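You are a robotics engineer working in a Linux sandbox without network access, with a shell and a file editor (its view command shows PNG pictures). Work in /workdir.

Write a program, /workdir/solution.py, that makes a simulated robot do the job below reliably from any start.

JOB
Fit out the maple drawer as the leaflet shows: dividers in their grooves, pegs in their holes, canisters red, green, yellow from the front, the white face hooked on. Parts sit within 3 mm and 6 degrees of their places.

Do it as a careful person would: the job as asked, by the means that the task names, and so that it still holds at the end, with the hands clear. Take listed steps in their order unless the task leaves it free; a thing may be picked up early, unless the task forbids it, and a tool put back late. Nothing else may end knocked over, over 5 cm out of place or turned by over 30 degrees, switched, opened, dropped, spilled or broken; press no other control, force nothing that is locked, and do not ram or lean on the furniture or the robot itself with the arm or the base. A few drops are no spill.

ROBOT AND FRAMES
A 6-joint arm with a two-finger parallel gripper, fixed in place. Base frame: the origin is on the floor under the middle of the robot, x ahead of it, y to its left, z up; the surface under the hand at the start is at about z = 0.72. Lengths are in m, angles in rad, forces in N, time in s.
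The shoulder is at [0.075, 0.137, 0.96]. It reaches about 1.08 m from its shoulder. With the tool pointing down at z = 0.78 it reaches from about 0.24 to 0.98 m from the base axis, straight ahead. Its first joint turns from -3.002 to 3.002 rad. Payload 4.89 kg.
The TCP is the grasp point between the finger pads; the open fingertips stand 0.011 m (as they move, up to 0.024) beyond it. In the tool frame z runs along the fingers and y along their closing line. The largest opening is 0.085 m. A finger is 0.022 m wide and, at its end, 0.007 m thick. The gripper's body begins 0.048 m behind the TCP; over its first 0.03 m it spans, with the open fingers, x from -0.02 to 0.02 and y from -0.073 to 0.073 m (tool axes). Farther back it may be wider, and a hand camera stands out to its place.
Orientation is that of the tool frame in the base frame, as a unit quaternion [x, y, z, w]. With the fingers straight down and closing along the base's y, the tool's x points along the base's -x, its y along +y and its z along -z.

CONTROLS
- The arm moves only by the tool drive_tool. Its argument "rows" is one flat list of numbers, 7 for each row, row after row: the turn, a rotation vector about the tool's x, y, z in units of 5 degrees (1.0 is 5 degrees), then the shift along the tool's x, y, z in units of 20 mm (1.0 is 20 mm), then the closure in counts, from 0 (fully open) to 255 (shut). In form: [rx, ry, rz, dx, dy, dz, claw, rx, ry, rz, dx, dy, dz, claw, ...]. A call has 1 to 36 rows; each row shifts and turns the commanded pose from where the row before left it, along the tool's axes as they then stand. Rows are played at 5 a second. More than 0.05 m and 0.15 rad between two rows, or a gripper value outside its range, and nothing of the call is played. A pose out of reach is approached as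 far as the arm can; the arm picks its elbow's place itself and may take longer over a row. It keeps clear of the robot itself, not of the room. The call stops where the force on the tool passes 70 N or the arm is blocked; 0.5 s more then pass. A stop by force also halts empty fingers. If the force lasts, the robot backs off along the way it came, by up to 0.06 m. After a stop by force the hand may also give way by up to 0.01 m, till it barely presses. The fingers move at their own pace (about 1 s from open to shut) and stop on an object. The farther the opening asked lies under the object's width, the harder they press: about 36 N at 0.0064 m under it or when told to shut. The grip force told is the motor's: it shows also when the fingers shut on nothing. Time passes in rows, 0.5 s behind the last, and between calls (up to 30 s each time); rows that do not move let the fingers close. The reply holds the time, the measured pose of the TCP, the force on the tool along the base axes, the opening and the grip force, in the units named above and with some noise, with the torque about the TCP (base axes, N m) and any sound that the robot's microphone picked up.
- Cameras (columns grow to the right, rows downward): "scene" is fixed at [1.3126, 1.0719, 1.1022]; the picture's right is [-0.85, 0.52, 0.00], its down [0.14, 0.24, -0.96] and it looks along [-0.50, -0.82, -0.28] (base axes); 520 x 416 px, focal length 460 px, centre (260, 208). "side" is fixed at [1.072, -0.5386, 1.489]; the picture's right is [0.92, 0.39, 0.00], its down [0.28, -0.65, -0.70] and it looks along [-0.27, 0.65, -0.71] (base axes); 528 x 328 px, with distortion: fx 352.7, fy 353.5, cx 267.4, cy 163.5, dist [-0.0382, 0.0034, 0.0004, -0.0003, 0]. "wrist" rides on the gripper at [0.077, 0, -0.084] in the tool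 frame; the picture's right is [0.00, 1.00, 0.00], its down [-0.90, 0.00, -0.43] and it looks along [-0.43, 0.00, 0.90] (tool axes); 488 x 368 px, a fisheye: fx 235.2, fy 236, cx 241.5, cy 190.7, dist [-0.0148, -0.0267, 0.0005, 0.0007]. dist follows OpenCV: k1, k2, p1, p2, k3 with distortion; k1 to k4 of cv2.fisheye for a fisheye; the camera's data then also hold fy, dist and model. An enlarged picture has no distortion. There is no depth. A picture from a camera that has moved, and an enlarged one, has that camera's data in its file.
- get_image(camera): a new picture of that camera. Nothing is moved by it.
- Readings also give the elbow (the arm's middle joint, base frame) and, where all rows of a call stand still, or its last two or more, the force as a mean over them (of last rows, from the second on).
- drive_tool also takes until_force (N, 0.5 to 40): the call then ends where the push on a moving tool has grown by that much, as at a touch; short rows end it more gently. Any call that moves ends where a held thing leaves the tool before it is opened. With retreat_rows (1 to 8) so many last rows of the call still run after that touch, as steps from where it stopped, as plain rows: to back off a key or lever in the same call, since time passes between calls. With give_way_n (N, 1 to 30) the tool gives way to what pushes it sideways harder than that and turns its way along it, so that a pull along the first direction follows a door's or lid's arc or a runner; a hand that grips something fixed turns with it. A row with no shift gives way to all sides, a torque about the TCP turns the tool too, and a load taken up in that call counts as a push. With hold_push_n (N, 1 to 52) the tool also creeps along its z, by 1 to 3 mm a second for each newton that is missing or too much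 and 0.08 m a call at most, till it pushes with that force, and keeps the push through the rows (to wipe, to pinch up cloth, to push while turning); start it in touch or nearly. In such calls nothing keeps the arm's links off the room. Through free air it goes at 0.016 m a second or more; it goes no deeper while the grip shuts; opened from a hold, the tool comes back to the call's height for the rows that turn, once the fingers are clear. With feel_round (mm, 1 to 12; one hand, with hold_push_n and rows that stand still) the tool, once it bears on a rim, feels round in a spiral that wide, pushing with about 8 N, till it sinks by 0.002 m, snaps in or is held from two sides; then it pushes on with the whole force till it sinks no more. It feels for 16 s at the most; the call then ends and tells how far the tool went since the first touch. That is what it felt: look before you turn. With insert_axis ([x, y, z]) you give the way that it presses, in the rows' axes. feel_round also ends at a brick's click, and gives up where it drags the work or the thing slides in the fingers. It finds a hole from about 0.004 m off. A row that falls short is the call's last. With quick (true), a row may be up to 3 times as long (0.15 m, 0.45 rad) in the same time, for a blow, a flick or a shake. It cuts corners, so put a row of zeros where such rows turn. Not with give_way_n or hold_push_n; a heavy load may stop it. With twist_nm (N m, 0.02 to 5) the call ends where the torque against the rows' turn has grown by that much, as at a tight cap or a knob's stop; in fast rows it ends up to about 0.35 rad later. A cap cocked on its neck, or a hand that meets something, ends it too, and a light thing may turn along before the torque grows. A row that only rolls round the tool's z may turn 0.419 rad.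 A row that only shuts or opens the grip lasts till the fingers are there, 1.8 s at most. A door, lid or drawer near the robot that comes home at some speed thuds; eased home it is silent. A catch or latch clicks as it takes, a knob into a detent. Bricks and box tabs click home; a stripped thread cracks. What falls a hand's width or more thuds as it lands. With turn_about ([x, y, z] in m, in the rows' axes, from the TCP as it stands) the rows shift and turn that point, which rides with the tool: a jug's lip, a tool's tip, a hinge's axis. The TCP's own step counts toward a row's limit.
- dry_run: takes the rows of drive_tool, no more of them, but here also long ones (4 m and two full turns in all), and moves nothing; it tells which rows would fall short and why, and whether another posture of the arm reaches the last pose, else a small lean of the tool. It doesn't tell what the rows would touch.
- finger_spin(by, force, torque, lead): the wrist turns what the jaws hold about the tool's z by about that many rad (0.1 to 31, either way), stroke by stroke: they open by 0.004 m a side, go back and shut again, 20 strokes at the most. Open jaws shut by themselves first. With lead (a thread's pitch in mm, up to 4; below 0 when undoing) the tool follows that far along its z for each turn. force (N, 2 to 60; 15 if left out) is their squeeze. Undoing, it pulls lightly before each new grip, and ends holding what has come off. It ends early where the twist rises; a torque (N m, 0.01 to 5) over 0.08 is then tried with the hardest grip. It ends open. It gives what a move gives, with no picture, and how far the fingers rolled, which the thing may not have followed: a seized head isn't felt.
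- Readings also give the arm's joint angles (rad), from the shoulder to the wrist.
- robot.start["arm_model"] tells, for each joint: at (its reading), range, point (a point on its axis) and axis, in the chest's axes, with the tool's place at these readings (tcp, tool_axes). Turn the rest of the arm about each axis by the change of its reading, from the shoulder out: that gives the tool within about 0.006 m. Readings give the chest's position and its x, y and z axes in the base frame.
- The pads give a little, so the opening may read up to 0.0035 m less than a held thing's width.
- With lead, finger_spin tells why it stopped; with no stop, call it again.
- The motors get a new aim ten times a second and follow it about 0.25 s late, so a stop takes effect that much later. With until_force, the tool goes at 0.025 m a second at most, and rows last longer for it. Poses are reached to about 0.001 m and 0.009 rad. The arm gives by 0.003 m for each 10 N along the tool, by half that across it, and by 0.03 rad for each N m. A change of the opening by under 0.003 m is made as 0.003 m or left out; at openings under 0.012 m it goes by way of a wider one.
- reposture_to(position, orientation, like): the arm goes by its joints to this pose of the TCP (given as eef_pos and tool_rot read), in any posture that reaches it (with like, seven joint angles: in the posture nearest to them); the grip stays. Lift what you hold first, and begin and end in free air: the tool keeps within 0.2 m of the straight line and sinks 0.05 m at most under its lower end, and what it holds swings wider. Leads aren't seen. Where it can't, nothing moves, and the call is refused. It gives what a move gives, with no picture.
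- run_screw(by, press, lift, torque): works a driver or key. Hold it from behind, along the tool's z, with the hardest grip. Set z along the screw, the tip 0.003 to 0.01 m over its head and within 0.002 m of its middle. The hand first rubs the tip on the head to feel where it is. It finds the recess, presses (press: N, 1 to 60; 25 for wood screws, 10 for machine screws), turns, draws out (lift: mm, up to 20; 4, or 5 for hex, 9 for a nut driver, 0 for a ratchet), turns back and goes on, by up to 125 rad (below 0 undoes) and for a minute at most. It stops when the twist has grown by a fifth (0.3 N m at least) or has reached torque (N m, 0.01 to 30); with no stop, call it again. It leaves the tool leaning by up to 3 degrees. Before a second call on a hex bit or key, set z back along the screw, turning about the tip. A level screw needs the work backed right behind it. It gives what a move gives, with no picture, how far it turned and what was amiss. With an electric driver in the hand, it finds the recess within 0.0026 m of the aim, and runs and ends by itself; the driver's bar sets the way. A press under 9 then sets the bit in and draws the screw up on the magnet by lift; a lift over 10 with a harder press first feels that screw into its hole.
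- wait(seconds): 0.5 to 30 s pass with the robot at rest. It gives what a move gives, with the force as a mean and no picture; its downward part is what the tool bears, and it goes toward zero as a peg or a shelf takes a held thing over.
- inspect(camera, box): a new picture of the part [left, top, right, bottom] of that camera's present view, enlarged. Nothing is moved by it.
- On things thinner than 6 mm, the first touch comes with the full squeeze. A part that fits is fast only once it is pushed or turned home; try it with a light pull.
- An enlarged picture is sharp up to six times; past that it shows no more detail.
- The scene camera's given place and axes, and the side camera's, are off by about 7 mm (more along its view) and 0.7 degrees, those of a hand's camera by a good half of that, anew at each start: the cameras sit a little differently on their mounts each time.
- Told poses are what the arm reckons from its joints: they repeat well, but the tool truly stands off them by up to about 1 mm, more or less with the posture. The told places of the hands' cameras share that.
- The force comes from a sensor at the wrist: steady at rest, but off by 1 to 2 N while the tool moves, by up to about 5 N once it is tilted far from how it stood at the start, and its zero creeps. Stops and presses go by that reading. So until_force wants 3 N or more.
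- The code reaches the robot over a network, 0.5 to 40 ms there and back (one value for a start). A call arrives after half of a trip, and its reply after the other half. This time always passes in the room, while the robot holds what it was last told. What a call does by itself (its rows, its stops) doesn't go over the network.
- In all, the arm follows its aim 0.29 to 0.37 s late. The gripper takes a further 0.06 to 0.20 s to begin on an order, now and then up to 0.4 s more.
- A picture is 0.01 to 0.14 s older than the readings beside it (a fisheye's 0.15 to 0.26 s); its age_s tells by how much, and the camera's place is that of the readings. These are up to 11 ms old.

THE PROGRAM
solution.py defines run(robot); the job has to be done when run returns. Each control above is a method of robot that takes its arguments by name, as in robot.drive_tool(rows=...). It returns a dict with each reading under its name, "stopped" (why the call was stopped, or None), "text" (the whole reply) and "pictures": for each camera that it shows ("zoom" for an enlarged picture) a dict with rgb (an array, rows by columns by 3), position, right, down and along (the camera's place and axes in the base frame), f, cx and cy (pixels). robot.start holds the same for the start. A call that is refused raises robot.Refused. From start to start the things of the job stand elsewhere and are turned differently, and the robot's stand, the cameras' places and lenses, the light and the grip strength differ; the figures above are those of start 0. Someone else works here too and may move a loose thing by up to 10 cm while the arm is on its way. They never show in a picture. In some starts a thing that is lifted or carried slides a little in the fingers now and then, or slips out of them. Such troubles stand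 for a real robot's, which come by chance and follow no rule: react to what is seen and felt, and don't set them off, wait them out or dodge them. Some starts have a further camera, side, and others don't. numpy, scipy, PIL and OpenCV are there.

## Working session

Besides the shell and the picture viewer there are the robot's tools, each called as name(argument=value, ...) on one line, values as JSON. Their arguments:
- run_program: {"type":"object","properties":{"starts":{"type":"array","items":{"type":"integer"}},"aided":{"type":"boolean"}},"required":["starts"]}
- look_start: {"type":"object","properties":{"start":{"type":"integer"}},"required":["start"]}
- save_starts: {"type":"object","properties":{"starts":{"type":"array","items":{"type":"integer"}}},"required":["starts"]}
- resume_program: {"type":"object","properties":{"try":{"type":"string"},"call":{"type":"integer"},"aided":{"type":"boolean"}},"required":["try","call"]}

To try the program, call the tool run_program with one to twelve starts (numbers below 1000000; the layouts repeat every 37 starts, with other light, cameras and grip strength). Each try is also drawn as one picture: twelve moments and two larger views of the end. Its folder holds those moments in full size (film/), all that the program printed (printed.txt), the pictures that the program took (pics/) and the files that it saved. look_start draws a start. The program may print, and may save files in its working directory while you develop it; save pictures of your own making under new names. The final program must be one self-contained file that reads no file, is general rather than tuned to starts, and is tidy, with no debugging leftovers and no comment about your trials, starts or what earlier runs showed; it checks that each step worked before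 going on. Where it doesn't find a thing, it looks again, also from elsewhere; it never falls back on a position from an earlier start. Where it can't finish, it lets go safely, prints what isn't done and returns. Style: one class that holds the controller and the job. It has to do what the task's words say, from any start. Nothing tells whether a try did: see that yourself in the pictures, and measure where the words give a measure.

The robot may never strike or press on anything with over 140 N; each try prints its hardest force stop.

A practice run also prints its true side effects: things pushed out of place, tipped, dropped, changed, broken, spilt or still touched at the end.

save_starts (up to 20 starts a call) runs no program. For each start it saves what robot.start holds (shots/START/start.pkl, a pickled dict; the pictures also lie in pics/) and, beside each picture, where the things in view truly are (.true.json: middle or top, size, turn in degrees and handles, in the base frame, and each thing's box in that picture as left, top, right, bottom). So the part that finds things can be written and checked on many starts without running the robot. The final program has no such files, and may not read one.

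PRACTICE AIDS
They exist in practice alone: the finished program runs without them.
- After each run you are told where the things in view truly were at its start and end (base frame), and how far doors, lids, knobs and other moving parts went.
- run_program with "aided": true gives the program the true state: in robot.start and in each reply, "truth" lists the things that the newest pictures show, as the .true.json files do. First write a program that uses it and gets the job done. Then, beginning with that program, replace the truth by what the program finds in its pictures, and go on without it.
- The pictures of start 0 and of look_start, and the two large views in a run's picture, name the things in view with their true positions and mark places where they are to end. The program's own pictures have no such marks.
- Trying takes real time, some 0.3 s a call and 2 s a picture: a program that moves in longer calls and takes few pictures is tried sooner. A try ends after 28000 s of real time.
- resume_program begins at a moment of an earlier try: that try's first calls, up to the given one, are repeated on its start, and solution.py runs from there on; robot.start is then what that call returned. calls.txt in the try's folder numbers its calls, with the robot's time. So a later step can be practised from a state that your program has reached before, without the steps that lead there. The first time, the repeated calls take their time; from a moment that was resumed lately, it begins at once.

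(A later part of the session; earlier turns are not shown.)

```bash
cd /workdir && sed -n 380,760p src/a_geometry.py
```

```text
    counts = np.clip(np.round(lengths / 5), 1, 120).astype(int)
    owner = np.repeat(np.arange(len(edges)), counts)
    shares = np.concatenate([(np.arange(count) + 0.5) / count for count in counts])
    run = edges[owner, 1] - edges[owner, 0]
    points = edges[owner, 0] + shares[:, None] * run
    seen = carried(placed, points)
    places = pixels(view, seen)
    tangents = pixels(view, carried(placed, points + 1e-3 * run)) - places
    tangents /= np.linalg.norm(tangents, axis=1, keepdims=True) + 1e-12
    keep = (places > 4).all(1) & (places < np.array(view.image.shape[1::-1]) - 5).all(1) & (seen[:, 2] > 20)
    for boxes, where in [(model.boxes, pose), (hand_boxes(view.opening), view.tool), *blockers]:
        local = inv(where)
        keep[keep] = ~hidden(carried(local, view.camera[:3, 3]), carried(local @ pose, points[keep]), boxes)
    if not keep.any():
        return None
    owner, points, seen, places, tangents = (item[keep] for item in (owner, points, seen, places, tangents))
    normals = np.stack([-tangents[:, 1], tangents[:, 0]], 1)
    scale = view.focal / seen[:, 2]
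    width = np.maximum(reach * scale, 1.75)
    steps = np.arange(-int(2 * width.max()) - 5, int(2 * width.max()) + 6) * 0.5
    profile = sum(sample(view.image, (places + side * tangents)[:, None] + steps[:, None] * normals[:, None])
                  for side in (-1.2, 0, 1.2)) / 3
    slope = np.linalg.norm(profile[:, 5:-3] - profile[:, 3:-5], axis=2) / (profile[:, 4:-4].mean(2) / 200 + 0.4)
    like = likeness(model.colour, profile)
    fitting = np.where(sided[owner, None], 0.1 + 0.9 * ramp(like[:, :-8] - like[:, 8:], 0.0, 0.03), 1.0)
    steps = steps[4:-4]
    peaks = (slope[:, 1:-1] >= slope[:, :-2]) & (slope[:, 1:-1] >= slope[:, 2:]) & (abs(steps[1:-1]) <= width[:, None])
    strength = (slope * fitting)[:, 1:-1] * peaks
    best = (np.sqrt(strength) * np.exp(-0.3 * (steps[1:-1] / width[:, None]) ** 2)).argmax(1)
    each = np.arange(len(best))
    before, top, after = (slope[each, best + k] for k in range(3))
    offsets = steps[best + 1] + 0.25 * np.clip((before - after) / np.minimum(before - 2 * top + after, -1e-6), -1, 1)
    pull = scale[:, None] * np.c_[normals, -(normals * seen[:, :2]).sum(1) / seen[:, 2]]
    return SimpleNamespace(
        points=points, seen=seen, places=places, pull=pull, offsets=offsets, width=width, scale=scale,
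        trust=ramp(strength[each, best], 3.0, 15.0), sided=sided[owner],
        share=np.minimum(lengths[owner] / 5, 1.0) / np.sqrt(np.maximum(np.bincount(owner)[owner], 4) / 4))


def fit(views, model, pose, spread, reaches=(4, 2, 1, 0.5, 0.5), blockers=(), pivot=None, lens_spread=None):
    """Refines a pose till the model's edges lie on those of the pictures.

    spread tells how far it may be off (mm and degrees), in the pivot's frame.
    With lens_spread, the error of the camera's mount is found with it.
    """
    pivot = pose if pivot is None else pivot
    spread = np.r_[spread, (0,) * 6 if lens_spread is None else lens_spread] * np.tile([1, 1, 1] + [np.pi / 180] * 3, 2)
    stiffness = 1 / np.maximum(spread, 1e-7) ** 2
    change, start, quality, found = np.zeros(12), inv(pivot) @ pose, 0.0, []
    for reach in reaches:
        pose, rows, found = pivot @ twist(change[:6]) @ start, [], []
        for view in views:
            view = SimpleNamespace(**{**vars(view), "camera": view.camera @ twist(change[6:])})
            hits = match(view, model, pose, reach, blockers)
            if hits is not None:
                pull = hits.pull @ (inv(view.camera) @ pivot)[:3, :3]
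                lever = carried(inv(pivot) @ pose, hits.points) - change[:3]
                rows.append(np.c_[pull, np.cross(lever, pull), -hits.pull, -np.cross(hits.seen, hits.pull)])
                found.append(hits)
        if not found:
            return SimpleNamespace(pose=pose, lens=np.eye(4), quality=0.0, hits=[])
        rows = np.concatenate(rows)
        offsets, width, scale, trust, share, sided = (
            np.concatenate([getattr(hits, name) for hits in found])
            for name in ("offsets", "width", "scale", "trust", "share", "sided"))
        noise, step = np.hypot(0.4, 0.05 * scale), np.zeros(12)
        for slack in (1.0, 0.6, 0.4, 0.3, 0.25, 0.25):
            miss = offsets - rows @ step
            weights = trust * share / noise ** 2 / (1 + (miss / np.maximum(slack * width, noise)) ** 2) ** 2
            step = np.linalg.solve(rows.T @ (rows * weights[:, None]) + np.diag(stiffness),
                                   rows.T @ (weights * offsets) - stiffness * change)
        change += step
        close = abs(offsets - rows @ step) < np.maximum(1.0, 0.3 * scale)
        quality = float((close * trust)[sided].mean()) if sided.any() else 0.0
    return SimpleNamespace(pose=pivot @ twist(change[:6]) @ start, lens=twist(change[6:]), quality=quality, hits=found)


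def slide(views, model, pose, axis, span, blockers=()):
    """Moves a long thing along one of its axes till its ends agree with the pictures too."""
    def support(offset):
        moved = pose @ frame(*(offset * np.eye(3)[axis]))
        found = [hits for view in views if (hits := match(view, model, moved, pace, blockers)) is not None]
        score = sum((hits.trust * hits.share * np.exp(-(hits.offsets / hits.width) ** 2)).sum() for hits in found)
        return score / (sum(hits.share.sum() for hits in found) + 1.0) - 0.01 * abs(offset) / span

    pace = span / 12
    return pose @ frame(*(max(np.linspace(-span, span, 25), key=support) * np.eye(3)[axis]))


def render(view, solids):
    """For each pixel, the depth of the nearest of the (box, pose) pairs and a number for its side."""
    size = view.image.shape[:2]
    flat = (np.indices(size)[::-1].reshape(2, -1).T - view.centre) / view.focal
    rays = np.c_[flat, np.ones(len(flat))].T.astype(np.float32)
    depth, sides = np.full(len(flat), 5000.0), np.full(len(flat), -1)
    for number, (box, pose) in enumerate(solids):
        local = (inv(pose) @ view.camera).astype(np.float32)
        ends = (np.array(box, np.float32) - local[:3, 3])[..., None] / (local[:3, :3] @ rays + 1e-9)
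        entries = np.minimum(*ends)
        enter = entries.max(0)
        hit = (enter < np.maximum(*ends).min(0)) & (enter > 0) & (enter < depth)
        depth[hit], sides[hit] = enter[hit], 3 * number + entries[:, hit].argmax(0)
    return depth.reshape(size), sides.reshape(size)


def strange_colour(view, model, plain, others):
    """Votes from -1 to 1 on whether pixels have more of a thing's colour than the surface that should show there.

    There are none on the others, which may have that colour too.
    """
    hand = [(box, view.tool) for box in hand_boxes(view.opening)]
    depth, sides = render(view, plain + [(np.add(box, [[-2], [2]]), pose) for box, pose in others + hand])
    like, votes = cv2.GaussianBlur(likeness(model.colour, view.image), (0, 0), 1.0), np.zeros(depth.shape)
    for side in np.unique(sides[(sides >= 0) & (sides < 3 * len(plain))]):
        surface = sides == side
        votes[surface] = 2 * ramp(like[surface] - np.percentile(like[surface], 40), *EXCESS[model.colour]) - 1
    return depth, votes


def skin(cloud, count, random):
    """Points spread evenly over a convex hull, and the outward normals there."""
    hull = ConvexHull(cloud)
    facets = cloud[hull.simplices]
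    areas = np.linalg.norm(np.cross(facets[:, 1] - facets[:, 0], facets[:, 2] - facets[:, 0]), axis=1)
    drawn = random.choice(len(areas), 20 * count, p=areas / areas.sum())
    points = np.einsum("ni,nij->nj", random.dirichlet((1, 1, 1), len(drawn)), facets[drawn])
    chosen, distances = [], np.full(len(points), np.inf)
    for _ in range(count):
        chosen.append(distances.argmax())
        distances = np.minimum(distances, np.linalg.norm(points - points[chosen[-1]], axis=1))
    return points[chosen], hull.equations[drawn[chosen], :3]


def as_blockers(solids):
    return [(np.array([box], float), where) for box, where in solids]


def fit_freely(views, model, pose, blockers):
    """Fits a thing that may lie any way up."""
    extents, spread = np.ptp(model.cloud, axis=0), (8, 8, 8, 12, 12, 12)
    reaches = (12, 8, 5, 3, 2) if extents.max() > 250 else (5, 3, 2)
    pose = fit(views, model, pose, spread, reaches, blockers, pivot=pose @ frame(*middle_of(model))).pose
    pose = slide(views, model, pose, extents.argmax(), extents.max() / 7, blockers)
    return fit(views, model, pose, spread, (2, 1.2, 0.7), blockers, pivot=pose @ frame(*middle_of(model)))


def right_way_up(views, model, pose, blockers):
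    """Of the poses that give a thing about the same outline, the fit that shows its telltales."""
    centre, extents = frame(*middle_of(model)), np.ptp(model.cloud, axis=0)
    signs = shape(model.colour, creases=model.telltales, boxes=model.boxes)
    flips = [rigid((0, 0, 0), axes) for axes in Rotation.create_group("O").as_matrix()
             if (abs(axes) @ extents / extents).max() < 1.35]

    def support(found):
        seen = [match(view, signs, found.pose, 1.0, blockers) for view in views if len(signs.creases)]
        seen = [hits for hits in seen if hits is not None]
        shown = sum(((hits.trust - 0.4) * hits.share).sum() for hits in seen)
        return shown / (sum(hits.share.sum() for hits in seen) + 10) + found.quality + 0.04 * found.pose[2, 2]

    poses = [pose @ centre @ flip @ inv(centre) for flip in flips]
    reaches = [(2, 1.2, 0.7) if abs(abs(flip[:3, :3]) @ extents - extents).max() < 5 else (8, 5, 3, 2, 1.2, 0.7)
               for flip in flips]
    return max((fit(views, model, flipped, (2 * reach[0],) * 6, reach, blockers, pose @ centre)
                for flipped, reach in zip(poses, reaches)), key=support)


def hunt(views, model, around, reach, plain, others, guesses):
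    """The likeliest poses of a thing that may lie any way up within reach of a point, best first.

    Poses are drawn at random where the pictures show its colour, and are then
    shaken and sifted till their outlines take in the most votes. The best of
    them, and the guesses, are fitted to the edges.
    """
    random = np.random.default_rng(0)
    maps = [(view, *strange_colour(view, model, plain, others)) for view in views]
    middle, half = middle_of(model), np.ptp(model.cloud, axis=0) / 2
    points, normals = skin(model.cloud - middle, 160, random)
    levers = np.sqrt(half @ half - half ** 2)

    def votes_at(spots):
        for view, depth, votes in maps:
            seen = carried(inv(view.camera), spots)
            places = pixels(view, seen).round().astype(int)
            columns, rows = np.moveaxis(np.clip(places, 0, np.array(depth.shape[::-1]) - 1), -1, 0)
            shown = (columns == places[..., 0]) & (rows == places[..., 1]) & (seen[..., 2] < depth[rows, columns] + 3)
            yield view, votes[rows, columns] * shown

    def scores(centres, turns, number=None):
        axes = turns.as_matrix().transpose(0, 2, 1)
        spots, total = centres[:, None] + points[:number] @ axes, 0.0
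        for view, votes in votes_at(spots):
            toward = turns.inv().apply(view.camera[:3, 3] - centres)
            facing = np.maximum(toward @ normals[:number].T / np.linalg.norm(toward, axis=1, keepdims=True), 0)
            total += 4 * (votes * facing).mean(1) / len(maps)
        return total - 0.02 * np.maximum(TABLE - 2 - spots[..., 2].min(1), 0)

    spots = random.uniform((-reach, -reach, 2), (reach, reach, 130), (300000, 3)) + (*around[:2], TABLE)
    odds = np.maximum(sum(votes for _, votes in votes_at(spots)), 0) ** 4 + 1e-9
    centres, turns = random.choice(spots, 20000, p=odds / odds.sum()), Rotation.random(20000, random)
    keep = np.argsort(-scores(centres, turns, 40))[:800]
    centres, turns = centres[keep], turns[keep]
    best = scores(centres, turns)
    for step in np.geomspace(9, 1, 140):
        keep = np.argsort(-best)[:int(40 + 50 * step)]
        centres, turns, best = centres[keep], turns[keep], best[keep]
        shifts, spins = step * random.random((2, len(keep), 3)) ** 2 * random.choice((-1.5, 1.5), (2, len(keep), 3))
        moved, turned = centres + turns.apply(shifts * np.cbrt(half / 8)), turns * Rotation.from_rotvec(spins / levers)
        tried = scores(moved, turned)
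        better = (tried > best)[:, None]
        centres, best = np.where(better, moved, centres), np.maximum(tried, best)
        turns = Rotation.from_quat(np.where(better, turned.as_quat(), turns.as_quat()))
    poses, extents = [], np.einsum("nij,j,nkj->nik", turns.as_matrix(), half, turns.as_matrix())
    while len(poses) < 6 and best.max() > 0:
        first = best.argmax()
        poses.append(rigid(centres[first], turns[first].as_matrix()) @ frame(*-middle))
        best[np.linalg.norm(centres - centres[first], axis=1) + abs(extents - extents[first]).max((1, 2)) < 8] = 0
    fits = [fit_freely(views, model, pose, as_blockers(plain + others)) for pose in poses + guesses]
    best = scores(np.array([carried(found.pose, middle) for found in fits]),
                  Rotation.from_matrix([found.pose[:3, :3] for found in fits]))
    return sorted(((float(score * found.quality), found.pose) for score, found in zip(best, fits)),
                  key=lambda item: -item[0])


def beads(start, end, radius):
    """Spheres (x, y, z, radius) that fill a rod."""
    count = int(np.linalg.norm(np.subtract(end, start)) / (0.6 * radius)) + 2
    return np.c_[np.linspace(start, end, count), np.full(count, radius)]


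def moved_beads(pose, spheres):
    return np.c_[carried(pose, spheres[:, :3]), spheres[:, 3]]


@lru_cache(256)
def hand_beads(opening):
    tip, side = fingertip(opening), opening / 2
    rods = [((0, 0, -65), (0, 0, -90), 24), ((0, 0, -120), (0, 0, -242), 42),
            ((80, 0, -101), (80, 0, -101), 21), ((-42, 0, -102), (-42, 0, -102), 24)]
    for sign in (-1, 1):
        rods += [((x, sign * (side + 4), tip - 4), (x, sign * (side + 4), tip - 16), 4) for x in (-7, 0, 7)]
        rods += [((x, sign * (side + 7), tip - 22), (x, sign * (side + 7), tip - 40), 7) for x in (-5, 5)]
        rods += [((0, sign * (side + 12), tip - 52), (0, sign * 52, -80), 20)]
    tips = [(x, sign * (side + y), tip, 0) for x, sign, y in product((-11, 11), (-1, 1), (0, 7))]
    return np.concatenate([beads(*rod) for rod in rods] + [tips])


def box_beads(box):
    """Spheres that cover a box's faces."""
    low, high = np.array(box, float)
    points = np.array(lattice(*((a, b, int((b - a) / 12) + 2) for a, b in zip(low, high))))
    points = points[((points == low) | (points == high)).any(1)]
    return np.c_[points, np.zeros(len(points))]


def arm_beads(base, tool):
    """Spheres that fill the arm's links with the tool at a pose; None if it can't get there."""
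    upper, fore, offset, up = 425.0, 392.0, 133.5, np.array([0.0, 0.0, 1.0])
    wrist = tool[:3, 3] - 242 * tool[:3, 2] - base
    radius = np.hypot(*wrist[:2])
    if radius < offset + 40:
        return None
    swing = np.arctan2(wrist[1], wrist[0]) - np.arcsin(offset / radius)
    ahead, left = np.array([np.cos(swing), np.sin(swing), 0]), np.array([-np.sin(swing), np.cos(swing), 0])
    link = np.cross(tool[:3, 2], left)
    if np.linalg.norm(link) < 0.3:
        return None
    link /= np.linalg.norm(link)
    end = wrist - 100 * link - offset * left
    span = np.linalg.norm(end)
    if not 160 < span < upper + fore - 3 or link @ tool[:3, 0] > np.cos(np.radians(10)):
        return None
    rise = np.arctan2(end[2], end @ ahead) + np.arccos((upper ** 2 + span ** 2 - fore ** 2) / (2 * upper * span))
    elbow = upper * (np.cos(rise) * ahead + np.sin(rise) * up)
    rods = [(138 * left, elbow + 138 * left, 52), (elbow + 150 * left, elbow, 60), (elbow, end, 42),
            (end - 15 * left, end + offset * left, 45), (end + offset * left, wrist, 45)]
    return np.concatenate([beads(base + start, base + stop, size) for start, stop, size in rods])


def clearances(points, obstacles):
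    """How far each point is from the nearest of the (box, pose) pairs; below zero inside one."""
    boxes, poses = (np.array(column, float) for column in zip(*obstacles))
    local = (points - poses[:, None, :3, 3]) @ poses[:, :3, :3]
    x, y, z = np.moveaxis(np.maximum(boxes[:, :1] - local, local - boxes[:, 1:]), -1, 0)
    outside = np.sqrt(np.maximum(x, 0) ** 2 + np.maximum(y, 0) ** 2 + np.maximum(z, 0) ** 2)
    return (outside + np.minimum(np.maximum(np.maximum(x, y), z), 0)).min(0)


def gap(spheres, obstacles):
    """The least distance between spheres and (box, pose) pairs."""
    if not obstacles:
        return 1000.0
    return float((clearances(spheres[:, :3], obstacles) - spheres[:, 3]).min())


def backed_off(tools, checks):
    """Draws tools back along their fingers till they pass the checks, each of spheres against (box, pose) pairs.

    Only those that then have room are returned.
    """
    tools, lack = np.array(tools), np.ones(len(tools))
    for attempt in range(10):
        tight = np.flatnonzero(lack > 0)
        if len(tight):
            tools[tight, :3, 3] -= (lack[tight, None] + 0.3 * attempt) * tools[tight, :3, 2] * (attempt > 0)
            gaps = []
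            for spheres, obstacles in checks:
                points = spheres[:, :3] @ tools[tight, :3, :3].transpose(0, 2, 1) + tools[tight, None, :3, 3]
                gaps.append(clearances(points.reshape(-1, 3), obstacles).reshape(len(tight), -1) - spheres[:, 3])
            lack[tight] = 2.1 - np.hstack(gaps).min(1)
    return tools[lack <= 0]


def grip_at(x, z, tilt=0.0, yaw=0.0):
    """A tool pose in a thing's frame; a positive tilt leans the wrist to the camera's side."""
    return frame(yaw=yaw) @ frame(x, 0, z, pitch=-tilt) @ DOWN


def hold(cost, grasp, opening, askew=np.eye(4)):
    """A way to take a part: the tool comes to grip in its frame, and has it at grasp once the fingers have squared it."""
    return SimpleNamespace(cost=cost, grip=askew @ grasp, grasp=grasp, opening=opening)


def slant(tool):
    """How far a tool is from pointing straight down."""
    return float(np.degrees(np.arccos(np.clip(-tool[2, 2], -1, 1))))


def hover_over(tool):
    """From where the fingers go to a grip: back, and up as far as that keeps them either side of the part."""
    return tool @ frame(16 * tool[2, 0], 0, 16 * tool[2, 2] - 30)
```

```bash
cd /workdir && sed -n 1,420p src/b_class.py
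```

```text
class DrawerFitter:
    """The robot's controller and the job."""

    LEAFLET_BOXES = ((((-2, -210, 0), (3, 210, 303)), frame(94, 0, 0, pitch=-30.4)),
                     (((-96, -170, 0), (60, 170, 4)), frame()),
                     (((-96, -115, 0), (-20, 115, 170)), frame()))
    DRAWER_BOXES = (((-112, -162, 0), (-100, 162, RIM)), ((100, -162, 0), (112, 162, RIM)),
                    ((-112, -162, 0), (112, -150, RIM)), ((-112, 150, 0), (112, 162, RIM)),
                    ((-100, -150, 0), (100, 42, FLOOR)), ((-100, 42, 0), (100, 150, BOARD)))
    HOLDER_BOXES = {"divider": (((-52, -96, 0), (52, 96, 6)), ((-52, -96, 0), (-39, 96, 20)), ((39, -96, 0), (52, 96, 20))),
                    "peg": (((-40, -78, 0), (40, 78, 16)),),
                    "face": (((-120, -30, -6), (120, 36, 20)),)}
    TABLE_BOX = ((-2000, -2000, -100), (2000, 2000, 0))

    def __init__(self, robot):
        self.robot = robot
        start = robot.start
        self.read(start)
        self.claw = 0.0
        chest = rigid(1000 * np.array(start["chest position"]), np.array(start["chest axes"]).T)
        arm = start["arm_model"]
        self.base = carried(chest, 1000 * np.array(arm["point"][0]))
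        self.fisheye = start["pictures"]["wrist"]
        tool = rigid(self.tool[:3, 3], chest[:3, :3] @ np.array(arm["tool_axes"]).T)
        self.mount = inv(tool) @ self.camera_pose(self.fisheye)
        self.aim, self.readings = tool, 1
        self.lens, self.clarity = np.eye(4), 0.58
        self.drawer = self.leaflet = self.leaflet_home = None
        self.drawer_model, self.leaflet_model = drawer_shape(), leaflet_shape()
        self.holders = {}
        self.held = self.grasp = self.rest = None
        self.skews, self.ground = [], []
        self.random, self.setbacks = np.random.default_rng(0), 0
        self.list_parts()

    def list_parts(self):
        """The parts in the leaflet's order.

        A part's place is its pose in the drawer, its slot the one in its holder,
        and its ledge one in which it can stand on the drawer's rim. Its twins are
        the turns that leave it the same, and its trail the poses it was last known in.
        """
        def part(name, kind, model, size, place, slot=None, ledge=None):
            body = ((-size[0] / 2, -size[1] / 2, 0), (size[0] / 2, size[1] / 2, size[2]))
            twins = [frame(yaw=yaw) for yaw in range(0, 360, {"peg": 30, "face": 360}.get(kind, 180))]
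            if not len(model.telltales):
                twins += [twin @ frame(z=size[2], roll=180) for twin in twins]
            return SimpleNamespace(name=name, kind=kind, model=model, size=size, body=body, twins=twins, place=place,
                                   slot=slot, ledge=ledge, lift=20 if kind == "canister" else 35,
                                   pose=None, trail=[], done=False)

        def divider(name, model, place, slot):
            length = np.ptp(model.cloud[:, 0])
            ledge = frame(0, -156, RIM) if length > 200 else frame(-106, -85, RIM, 90)
            return part(name, "divider", model, (length, 8, 45), place, frame(0, 80 - 40 * slot, 6), ledge)

        notched = divider_shape(207, [(x, 45) for x in SHORT_GROOVES])
        plain, short, peg = divider_shape(207, []), divider_shape(122, [(0, 0)]), peg_shape()
        self.dividers = [
            divider("long notched divider", notched, frame(0, LONG_GROOVES[0], FLOOR), 1),
            divider("first plain divider", plain, frame(0, LONG_GROOVES[1], FLOOR), 0),
            divider("second plain divider", plain, frame(0, LONG_GROOVES[2], FLOOR), 2),
            divider("back short divider", short, frame(SHORT_GROOVES[0], -92.45, FLOOR, 90), 3),
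            divider("front short divider", short, frame(SHORT_GROOVES[1], -92.45, FLOOR, 90), 4)]
        slots = [frame(x, y, 5.2) for x, y in product((-24, 24), (55, 0, -55))]
        self.pegs = [part(f"peg {number}", "peg", peg, (16, 16, 66), frame(x, y, BOARD - 11), slot)
                     for number, ((x, y), slot) in enumerate(zip(HOLES[::-1], slots), 1)]
        self.canisters = [part(f"{colour} canister", "canister", canister_shape(colour), (64, 52, 68),
                               frame(x, sum(LONG_GROOVES[1:]) / 2, FLOOR))
                          for colour, x in CANISTER_PLACES.items()]
        self.face = part("white face", "face", face_shape(), (340, 18, 90), frame(121.3, 0, 2.5, -90),
                         ledge=frame(34, 0, RIM, -90))
        self.parts = self.dividers + self.pegs + self.canisters + [self.face]

    # ---------------------------------------------------------------- moving

    def read(self, reply):
        self.tool = rigid(1000 * np.array(reply["eef_pos"]), Rotation.from_quat(reply["tool_rot"]).as_matrix())
        self.force = np.array(reply.get("mean force", reply["contact_force"]))
        self.torque = np.array(reply["torque"])
        self.opening = 1000 * reply["gripper_width"]
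        self.stopped = reply["stopped"]

    def play(self, rows, **options):
        """Plays rows. Tells whether they ran to their end, and raises if the held thing is gone."""
        for first in range(0, len(rows), 36):
            flat = [float(value) for row in rows[first:first + 36] for value in row]
            try:
                self.read(self.robot.drive_tool(rows=flat, **options))
            except self.robot.Refused as refusal:
                self.stopped = f"refused: {refusal}"
            if self.stopped:
                self.aim, self.readings = self.tool, 0
            if self.held and ("left the tool" in (self.stopped or "") or self.opening < 4):
                part = self.held
                part.trail.append(self.pose_of(part))
                self.held = part.pose = None
                raise RuntimeError(f"the {part.name} slipped out of the fingers")
            if self.stopped:
                return False
        return True

    def drive(self, poses, pace=42.0, still=0, **options):
        """Moves through the poses in straight lines, by at most pace mm a row."""
        rows = []
        for pose in poses:
            distance, angle = apart(self.aim, pose)
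            for step in between(self.aim, pose, max(1, int(np.ceil(max(distance / pace, angle / 7.5))))):
                change, self.aim = inv(self.aim) @ step, step
                turn = Rotation.from_matrix(change[:3, :3]).as_rotvec(degrees=True)
                rows.append([*turn / 5, *change[:3, 3] / 20, self.claw])
        return self.play(rows + [[0] * 6 + [self.claw]] * still, **options)

    def glide(self, poses, pace=42.0):
        """Moves to a pose in free air, where the readings tell what pose the arm is aiming at."""
        if not self.drive(poses, pace, still=2):
            raise RuntimeError(f"the arm was stopped on its way ({self.stopped})")
        distance, angle = apart(self.aim, self.tool)
        self.readings = 1 if distance > 2 or angle > 1 else min(self.readings + 1, 5)
        self.aim = between(self.aim, self.tool, self.readings)[0]

    def press(self, force, rows, **options):
        """Pushes along the fingers with that force."""
        finished = self.drive([], still=rows, hold_push_n=force, **options)
        if finished:
            self.aim = self.aim @ frame(z=(inv(self.aim) @ self.tool)[2, 3] + 0.45 * force)
        return finished

    def aim_fingers(self, opening):
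        self.claw = float(np.clip((85.3 - opening) / 0.335, 0, 255))

    def set_fingers(self, opening):
        self.aim_fingers(opening)
        self.play([[0] * 6 + [self.claw]])

    def things(self, but=None):
        """What is known to stand on the table besides the leaflet, as (box, pose)."""
        return self.loose_things(but) + self.fixtures()

    def loose_things(self, but):
        return [(part.body, part.pose) for part in self.parts
                if part.pose is not None and part is not self.held and part is not but]

    def fixtures(self):
        found = [(box, pose) for kind, pose in self.holders.items() for box in self.HOLDER_BOXES[kind]]
        return found + [(box, self.drawer) for box in self.DRAWER_BOXES if self.drawer is not None]

    def obstacles(self, but=None):
        return self.things(but) + self.leaflet_obstacles() + [(self.TABLE_BOX, frame(z=TABLE))]

    def leaflet_obstacles(self):
        if self.leaflet is None:
            return []
        return [(box, self.leaflet @ pose) for box, pose in self.LEAFLET_BOXES]

    def load(self):
        return moved_beads(inv(self.grasp), box_beads(self.held.body))

    def hand(self):
        """The hand and what it holds, as spheres in the tool frame."""
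        if self.held:
            return np.r_[hand_beads(self.opening + 4), self.load()]
        return np.r_[hand_beads(85.3 - 0.335 * self.claw), hand_beads(self.opening)]

    def room(self, tool, hand, obstacles):
        """How much room the hand and the arm have at a pose, in mm; far below zero out of reach."""
        arm = arm_beads(self.base, tool)
        if arm is None:
            return -1000.0
        low = arm[arm[:, 2] - arm[:, 3] < TABLE + 140] + (0, 0, 0, 12)
        return min(gap(arm, self.leaflet_obstacles()) - 8, gap(np.r_[moved_beads(tool, hand), low], obstacles))

    def bearing(self, pose):
        return float(np.degrees(np.arctan2(*(pose[:3, 3] - self.base)[1::-1])))

    def drawn_in(self, pose, distance):
        """The pose, moved toward the robot."""
        inward = self.base[:2] - pose[:2, 3]
        return shifted(pose, *distance * inward / np.linalg.norm(inward))

    def within_reach(self, pose):
        """The pose, drawn toward the robot as far as the arm needs it."""
        for distance in range(0, 400, 10):
            arm = arm_beads(self.base, self.drawn_in(pose, distance))
            if arm is not None and gap(arm, self.leaflet_obstacles()) > 25:
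                return self.drawn_in(pose, distance)
        return pose

    def clear_check(self, start, goal):
        """A test of whether poses lead on from each other with room to spare, or as much as start and goal have.

        With sag, there must also be room for the held thing to sink that far in the fingers.
        """
        hand, obstacles, load = self.hand(), self.obstacles(), self.held and self.load()
        needed = max(min(11.0, self.room(start, hand, obstacles), self.room(goal, hand, obstacles)) - 1, -5.0)

        def is_clear(poses, sag=0):
            for one, other in zip(poses, poses[1:]):
                distance, angle = apart(one, other)
                for step in [one] + between(one, other, int(max(distance / 12, angle / 4)) + 1):
                    under_way = sag and min(np.hypot(*(step - end)[:2, 3]) for end in (start, goal)) > 15
                    if under_way and gap(moved_beads(shifted(step, z=-sag), load), obstacles) < 0:
                        return False
                    if self.room(step, hand, obstacles) < needed:
                        return False
            return True

        return is_clear

    def route(self, start, goal):
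        """Poses that lead from start to goal, clear of everything; None if none are found."""
        def raised(pose, height):
            return self.within_reach(shifted(pose, z=max(height - pose[2, 3], 0)))

        def options():
            yield [goal]
            lowest = min(start[2, 3], goal[2, 3])
            for height in lowest + np.array([25, 45, 65, 90, 115, 145, 190, 280]):
                first, last = raised(start, height), raised(goal, height)
                yield from ([first, goal], [last, goal], [first, last, goal])

        if arm_beads(self.base, goal) is None:
            return None
        is_clear, sags = self.clear_check(start, goal), [0]
        if self.held:
            sags.insert(0, 22 + 2.2 * abs(self.grasp[0, 3]) * (self.held.kind == "divider"))
        path = next((poses for sag in sags for poses in options() if is_clear([start] + poses, sag)), None)
        return path or self.detour(start, goal, is_clear)

    def detour(self, start, goal, is_clear):
        """A way round that is found by growing paths from both ends, in steps drawn at random."""
        trees, random = ([[start]], [[goal]]), self.random
        for count in range(700):
            grown, other = trees[count % 2], trees[1 - count % 2]
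            path = grown[int(len(grown) * np.sqrt(random.random()))]
            via = shifted(path[-1], *random.normal((0, 0, 0.8), 0.6) * random.uniform(10, 70))
            upright = frame(*via[:3, 3], yaw=self.bearing(via) + random.uniform(-110, 110)) @ DOWN
            via = between(via, upright, random.integers(1, 7))[0] @ frame(yaw=random.normal(0, 15))
            if via[2, 3] > TABLE + 520 or not is_clear([via, path[-1]]):
                continue
            grown.append(path + [via])
            nearest = min(other, key=lambda poses: np.dot(apart(poses[-1], via), (1, 3)))
            if is_clear([via, nearest[-1]]):
                poses = (grown[-1] + nearest[::-1])[::1 - 2 * (count % 2)]
                return self.shortened(poses, is_clear)[1:]
        return None

    def shortened(self, poses, is_clear):
        """The path without the poses that it doesn't need."""
        if len(poses) < 3:
            return poses
        onward = next((k for k in range(len(poses) - 1, 1, -1) if is_clear([poses[0], poses[k]])), 1)
        return poses[:1] + self.shortened(poses[onward:], is_clear)

    def rise(self, height, pace=42.0):
        """Goes up by that much where there is room, drawing in a little if the arm needs it."""
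        is_clear = self.clear_check(self.aim, self.aim)
        poses = (self.drawn_in(shifted(self.aim, z=height * share), height * share * inward)
                 for share in (1, 0.5) for inward in (0, 0.25, 0.5, 1))
        self.glide([next((pose for pose in poses if is_clear([self.aim, pose])), self.aim)], pace)

    def travel(self, goal, by_way_of=()):
        stops = [self.aim, *by_way_of, goal]
        legs = [self.route(one, other) for one, other in zip(stops, stops[1:])]
        path = sum(legs, []) if all(legs) else self.route(self.aim, goal)
        if path is None:
            raise RuntimeError("there is no clear way for the arm")
        self.glide(path)

    # --------------------------------------------------------------- looking

    @staticmethod
    def camera_pose(picture):
        axes = np.column_stack([picture["right"], picture["down"], picture["along"]])
        return rigid(1000 * np.array(picture["position"]), axes)

    def look(self, points):
        """An enlarged picture from the wrist that takes in these points."""
        eye = self.fisheye
        centre, size = np.array([eye["cx"], eye["cy"]]), np.array(eye["rgb"].shape[1::-1])
        angles = np.linspace(1e-6, 1.4, 300)
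        radii = eye["f"] * angles * (1 + eye["dist"][0] * angles ** 2 + eye["dist"][1] * angles ** 4)

        def bent(flat, source, target):
            length = np.linalg.norm(flat, axis=1, keepdims=True) + 1e-9
            return flat / length * np.interp(length, source, target)

        seen = carried(inv(self.tool @ self.mount @ self.lens), points)
        flat = np.clip(seen[:, :2] / np.maximum(seen[:, 2:], 10), -1.5, 1.5)
        low, high = flat.min(0), flat.max(0)
        wanted = bent(np.array(corners((low, high))), np.tan(angles), radii) + centre
        first, last = np.sort(wanted, 0)[1:3]
        for margin in range(0, 200, 3):
            box = np.array([np.clip(first - margin, 0, size - 24), np.clip(last + margin, 24, size)]).round()
            shown = bent(np.array(corners(box)) - centre, radii, np.tan(angles))
            middle, half = (shown.min(0) + shown.max(0)) / 2, np.ptp(shown, axis=0).max() / 2
            if (box[1] - box[0] >= 24).all() and (middle - half <= low).all() and (middle + half >= high).all():
                break
        picture = self.robot.inspect(camera="wrist", box=[int(side) for side in box.ravel()])["pictures"]["zoom"]
        told = self.camera_pose(picture)
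        self.tool = told @ inv(self.mount)
        return SimpleNamespace(
            image=cv2.GaussianBlur(picture["rgb"].astype(np.float32), (0, 0), 0.6), focal=picture["f"],
            centre=np.array([picture["cx"], picture["cy"]]) - 0.5, told=told, camera=told @ self.lens,
            tool=self.tool, opening=self.opening + (5 if self.held and self.held.kind != "peg" else 0))

    def look_round(self, pose, x, y, z):
        """A picture of a box that stands on this pose."""
        return self.look(carried(pose, corners(((-x, -y, 0), (x, y, z)))))

    def look_at(self, part, pose, margin):
        return self.look(carried(pose, corners(np.add(part.body, [[-margin], [margin]]))))

    def viewpoint(self, target, distance, yaw, tilt):
        """The tool's pose that has the camera at that distance from a point, and the fingers out of the way."""
        eye = self.mount[:3, 3] + distance * np.array([-np.sin(0.22), 0, np.cos(0.22)])
        turned = frame(yaw=yaw, pitch=-tilt) @ DOWN
        return shifted(turned, *(np.asarray(target) - carried(turned, eye)))

    def view_from(self, target, distance, yaw=0.0, tilt=0.0):
        if not self.held:
            self.aim_fingers(85)
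        self.travel(self.within_reach(self.viewpoint(target, distance, yaw, tilt)))

    def views_round(self, target, distance, look):
        """The pictures that look takes from the left of a point, from above it, from before it and from its right."""
        self.aim_fingers(85)
        hand, obstacles = self.hand(), self.obstacles()
        pivot, views = frame(*target, yaw=self.bearing(frame(*target))), []
        for yaw, tilt in ((65, 14), (-10, -16), (-10, 14), (-85, 14)):
            poses = (pivot @ frame(pitch=-lean) @ self.viewpoint((0, 0, 0), distance + back, yaw, tilt)
                     for back in (0, 50, 120) for lean in (0, -6, 6, -12, 12, -18, 18, 24, 30))
            paths = (self.route(self.aim, pose) for pose in poses if self.room(pose, hand, obstacles) > 25)
            path = next(filter(None, islice(paths, 4)), None)
            if path:
                self.glide(path)
                views.append(look())
        if len(views) < 2:
            raise RuntimeError("the camera can't be brought there")
        return views

    def blockers(self, seen):
        """What may hide parts of the thing that is looked at."""
        found = []
        for part in self.parts:
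            if part is not seen and (part.done or part is self.held or part is self.face and part.pose is not None):
                boxes = [part.body, *part.model.boxes]
                found.append((np.array(boxes) + [[-1.5], [1.5]], self.pose_of(part)))
        return found if seen is None else found + [(self.drawer_model.boxes, self.drawer)]

    def pose_of(self, part):
        return self.tool @ inv(self.grasp) if part is self.held else part.pose

    # ------------------------------------------------------------- the survey

    def survey(self):
        """Finds the drawer and the leaflet, and with the drawer, how the camera sits on the wrist."""
        self.drive([shifted(self.aim, z=max(0, TABLE + 460 - self.aim[2, 3]))])
        for x, y in ((640, 150), (640, -150), (560, 400), (480, 100)):
            self.travel(frame(x, y, TABLE + 540, pitch=12) @ DOWN)
            below = frame(x + 110, y, TABLE)
            view = self.look_round(below, 300, 330, 0)
            score, pose = scan(view, self.drawer_model, below, 240, 180)[0]
            found = fit([view], self.drawer_model, pose, (10, 10, 10, 0.5, 0.5, 2), reaches=(6, 4, 2, 1))
            if found.quality > 0.65:
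                break
        else:
            raise RuntimeError("the drawer was not found")
        self.drawer = frame(*pose[:2, 3], TABLE, heading(found.pose))
        views = [self.look_round(self.drawer, 130, 180, RIM)]
        self.leaflet = self.drawer @ frame(-330, -10)
        overview = self.look_at_leaflet()
        self.find_leaflet(overview)
        middle, ahead = carried(self.drawer, (0, 0, RIM)), heading(self.drawer)
        for distance, yaw, tilt in ((250, 80, -6), (230, 0, -14), (250, -80, -6)):
            self.view_from(middle, distance, ahead + yaw, tilt)
            views.append(self.look_round(self.drawer, 116, 166, RIM))
        self.calibrate(views)
        overview.camera = overview.told @ self.lens
        if not self.find_leaflet(overview):
            self.search_leaflet()
        self.leaflet_home = self.leaflet
        self.ground += [carried(self.leaflet, (-60, 0, 0)), *carried(self.drawer, corners(self.DRAWER_BOXES[1]))]
        for part in (self.face, self.pegs[0], self.dividers[0]):
            self.locate(part)

    def calibrate(self, views):
        marks, seen = np.array(corners(((-100, -150, BOARD), (100, 150, RIM)))), []
        for view in views:
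            pose = scan(view, self.drawer_model, self.drawer, 25, 3, count=1)[0][1]
            found = fit([view], self.drawer_model, pose, (8, 8, 8, 1, 1, 1), reaches=(8, 5, 3, 1.5, 0.7))
            if found.quality > 0.6:
                seen.append((view, carried(inv(view.camera) @ found.pose, marks)))
        if len(seen) < 3:
            raise RuntimeError("the drawer was not seen clearly")

        def misses(values):
            drawer = carried(self.drawer @ frame(*values[:2], yaw=values[2]), marks)
            errors = [carried(view.told @ twist(values[3:]), points) - drawer for view, points in seen]
            return np.r_[np.ravel(errors), values[3:] / np.repeat([4, 0.007], 3)]

        values = least_squares(misses, np.zeros(9), x_scale=[1] * 6 + [0.002] * 3).x
        for view in views:
            view.camera = view.told @ twist(values[3:])
        found = fit([view for view, _ in seen], self.drawer_model, self.drawer @ frame(*values[:2], yaw=values[2]),
                    (3, 3, 0.3, 0.03, 0.03, 0.5), reaches=(2, 1, 0.5, 0.5), lens_spread=(2, 2, 2, 0.2, 0.2, 0.2))
        if found.quality < 0.6:
            raise RuntimeError("the views of the drawer don't agree")
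        self.drawer, self.lens = found.pose, twist(values[3:]) @ found.lens

    def track_drawer(self):
        """Notes where the drawer shows from here: it is loose, and gives way to a push."""
        view = self.look(carried(self.tool, corners(((0, -115, 60), (150, 115, 60)))))
        found = fit([view], self.drawer_model, self.drawer, (2, 2, 0, 0, 0, 0.4), reaches=(3, 1.5, 0.7, 0.5),
                    blockers=self.blockers(None))
        if found.quality < self.clarity:
            before = self.drawer
            self.search_drawer()
```

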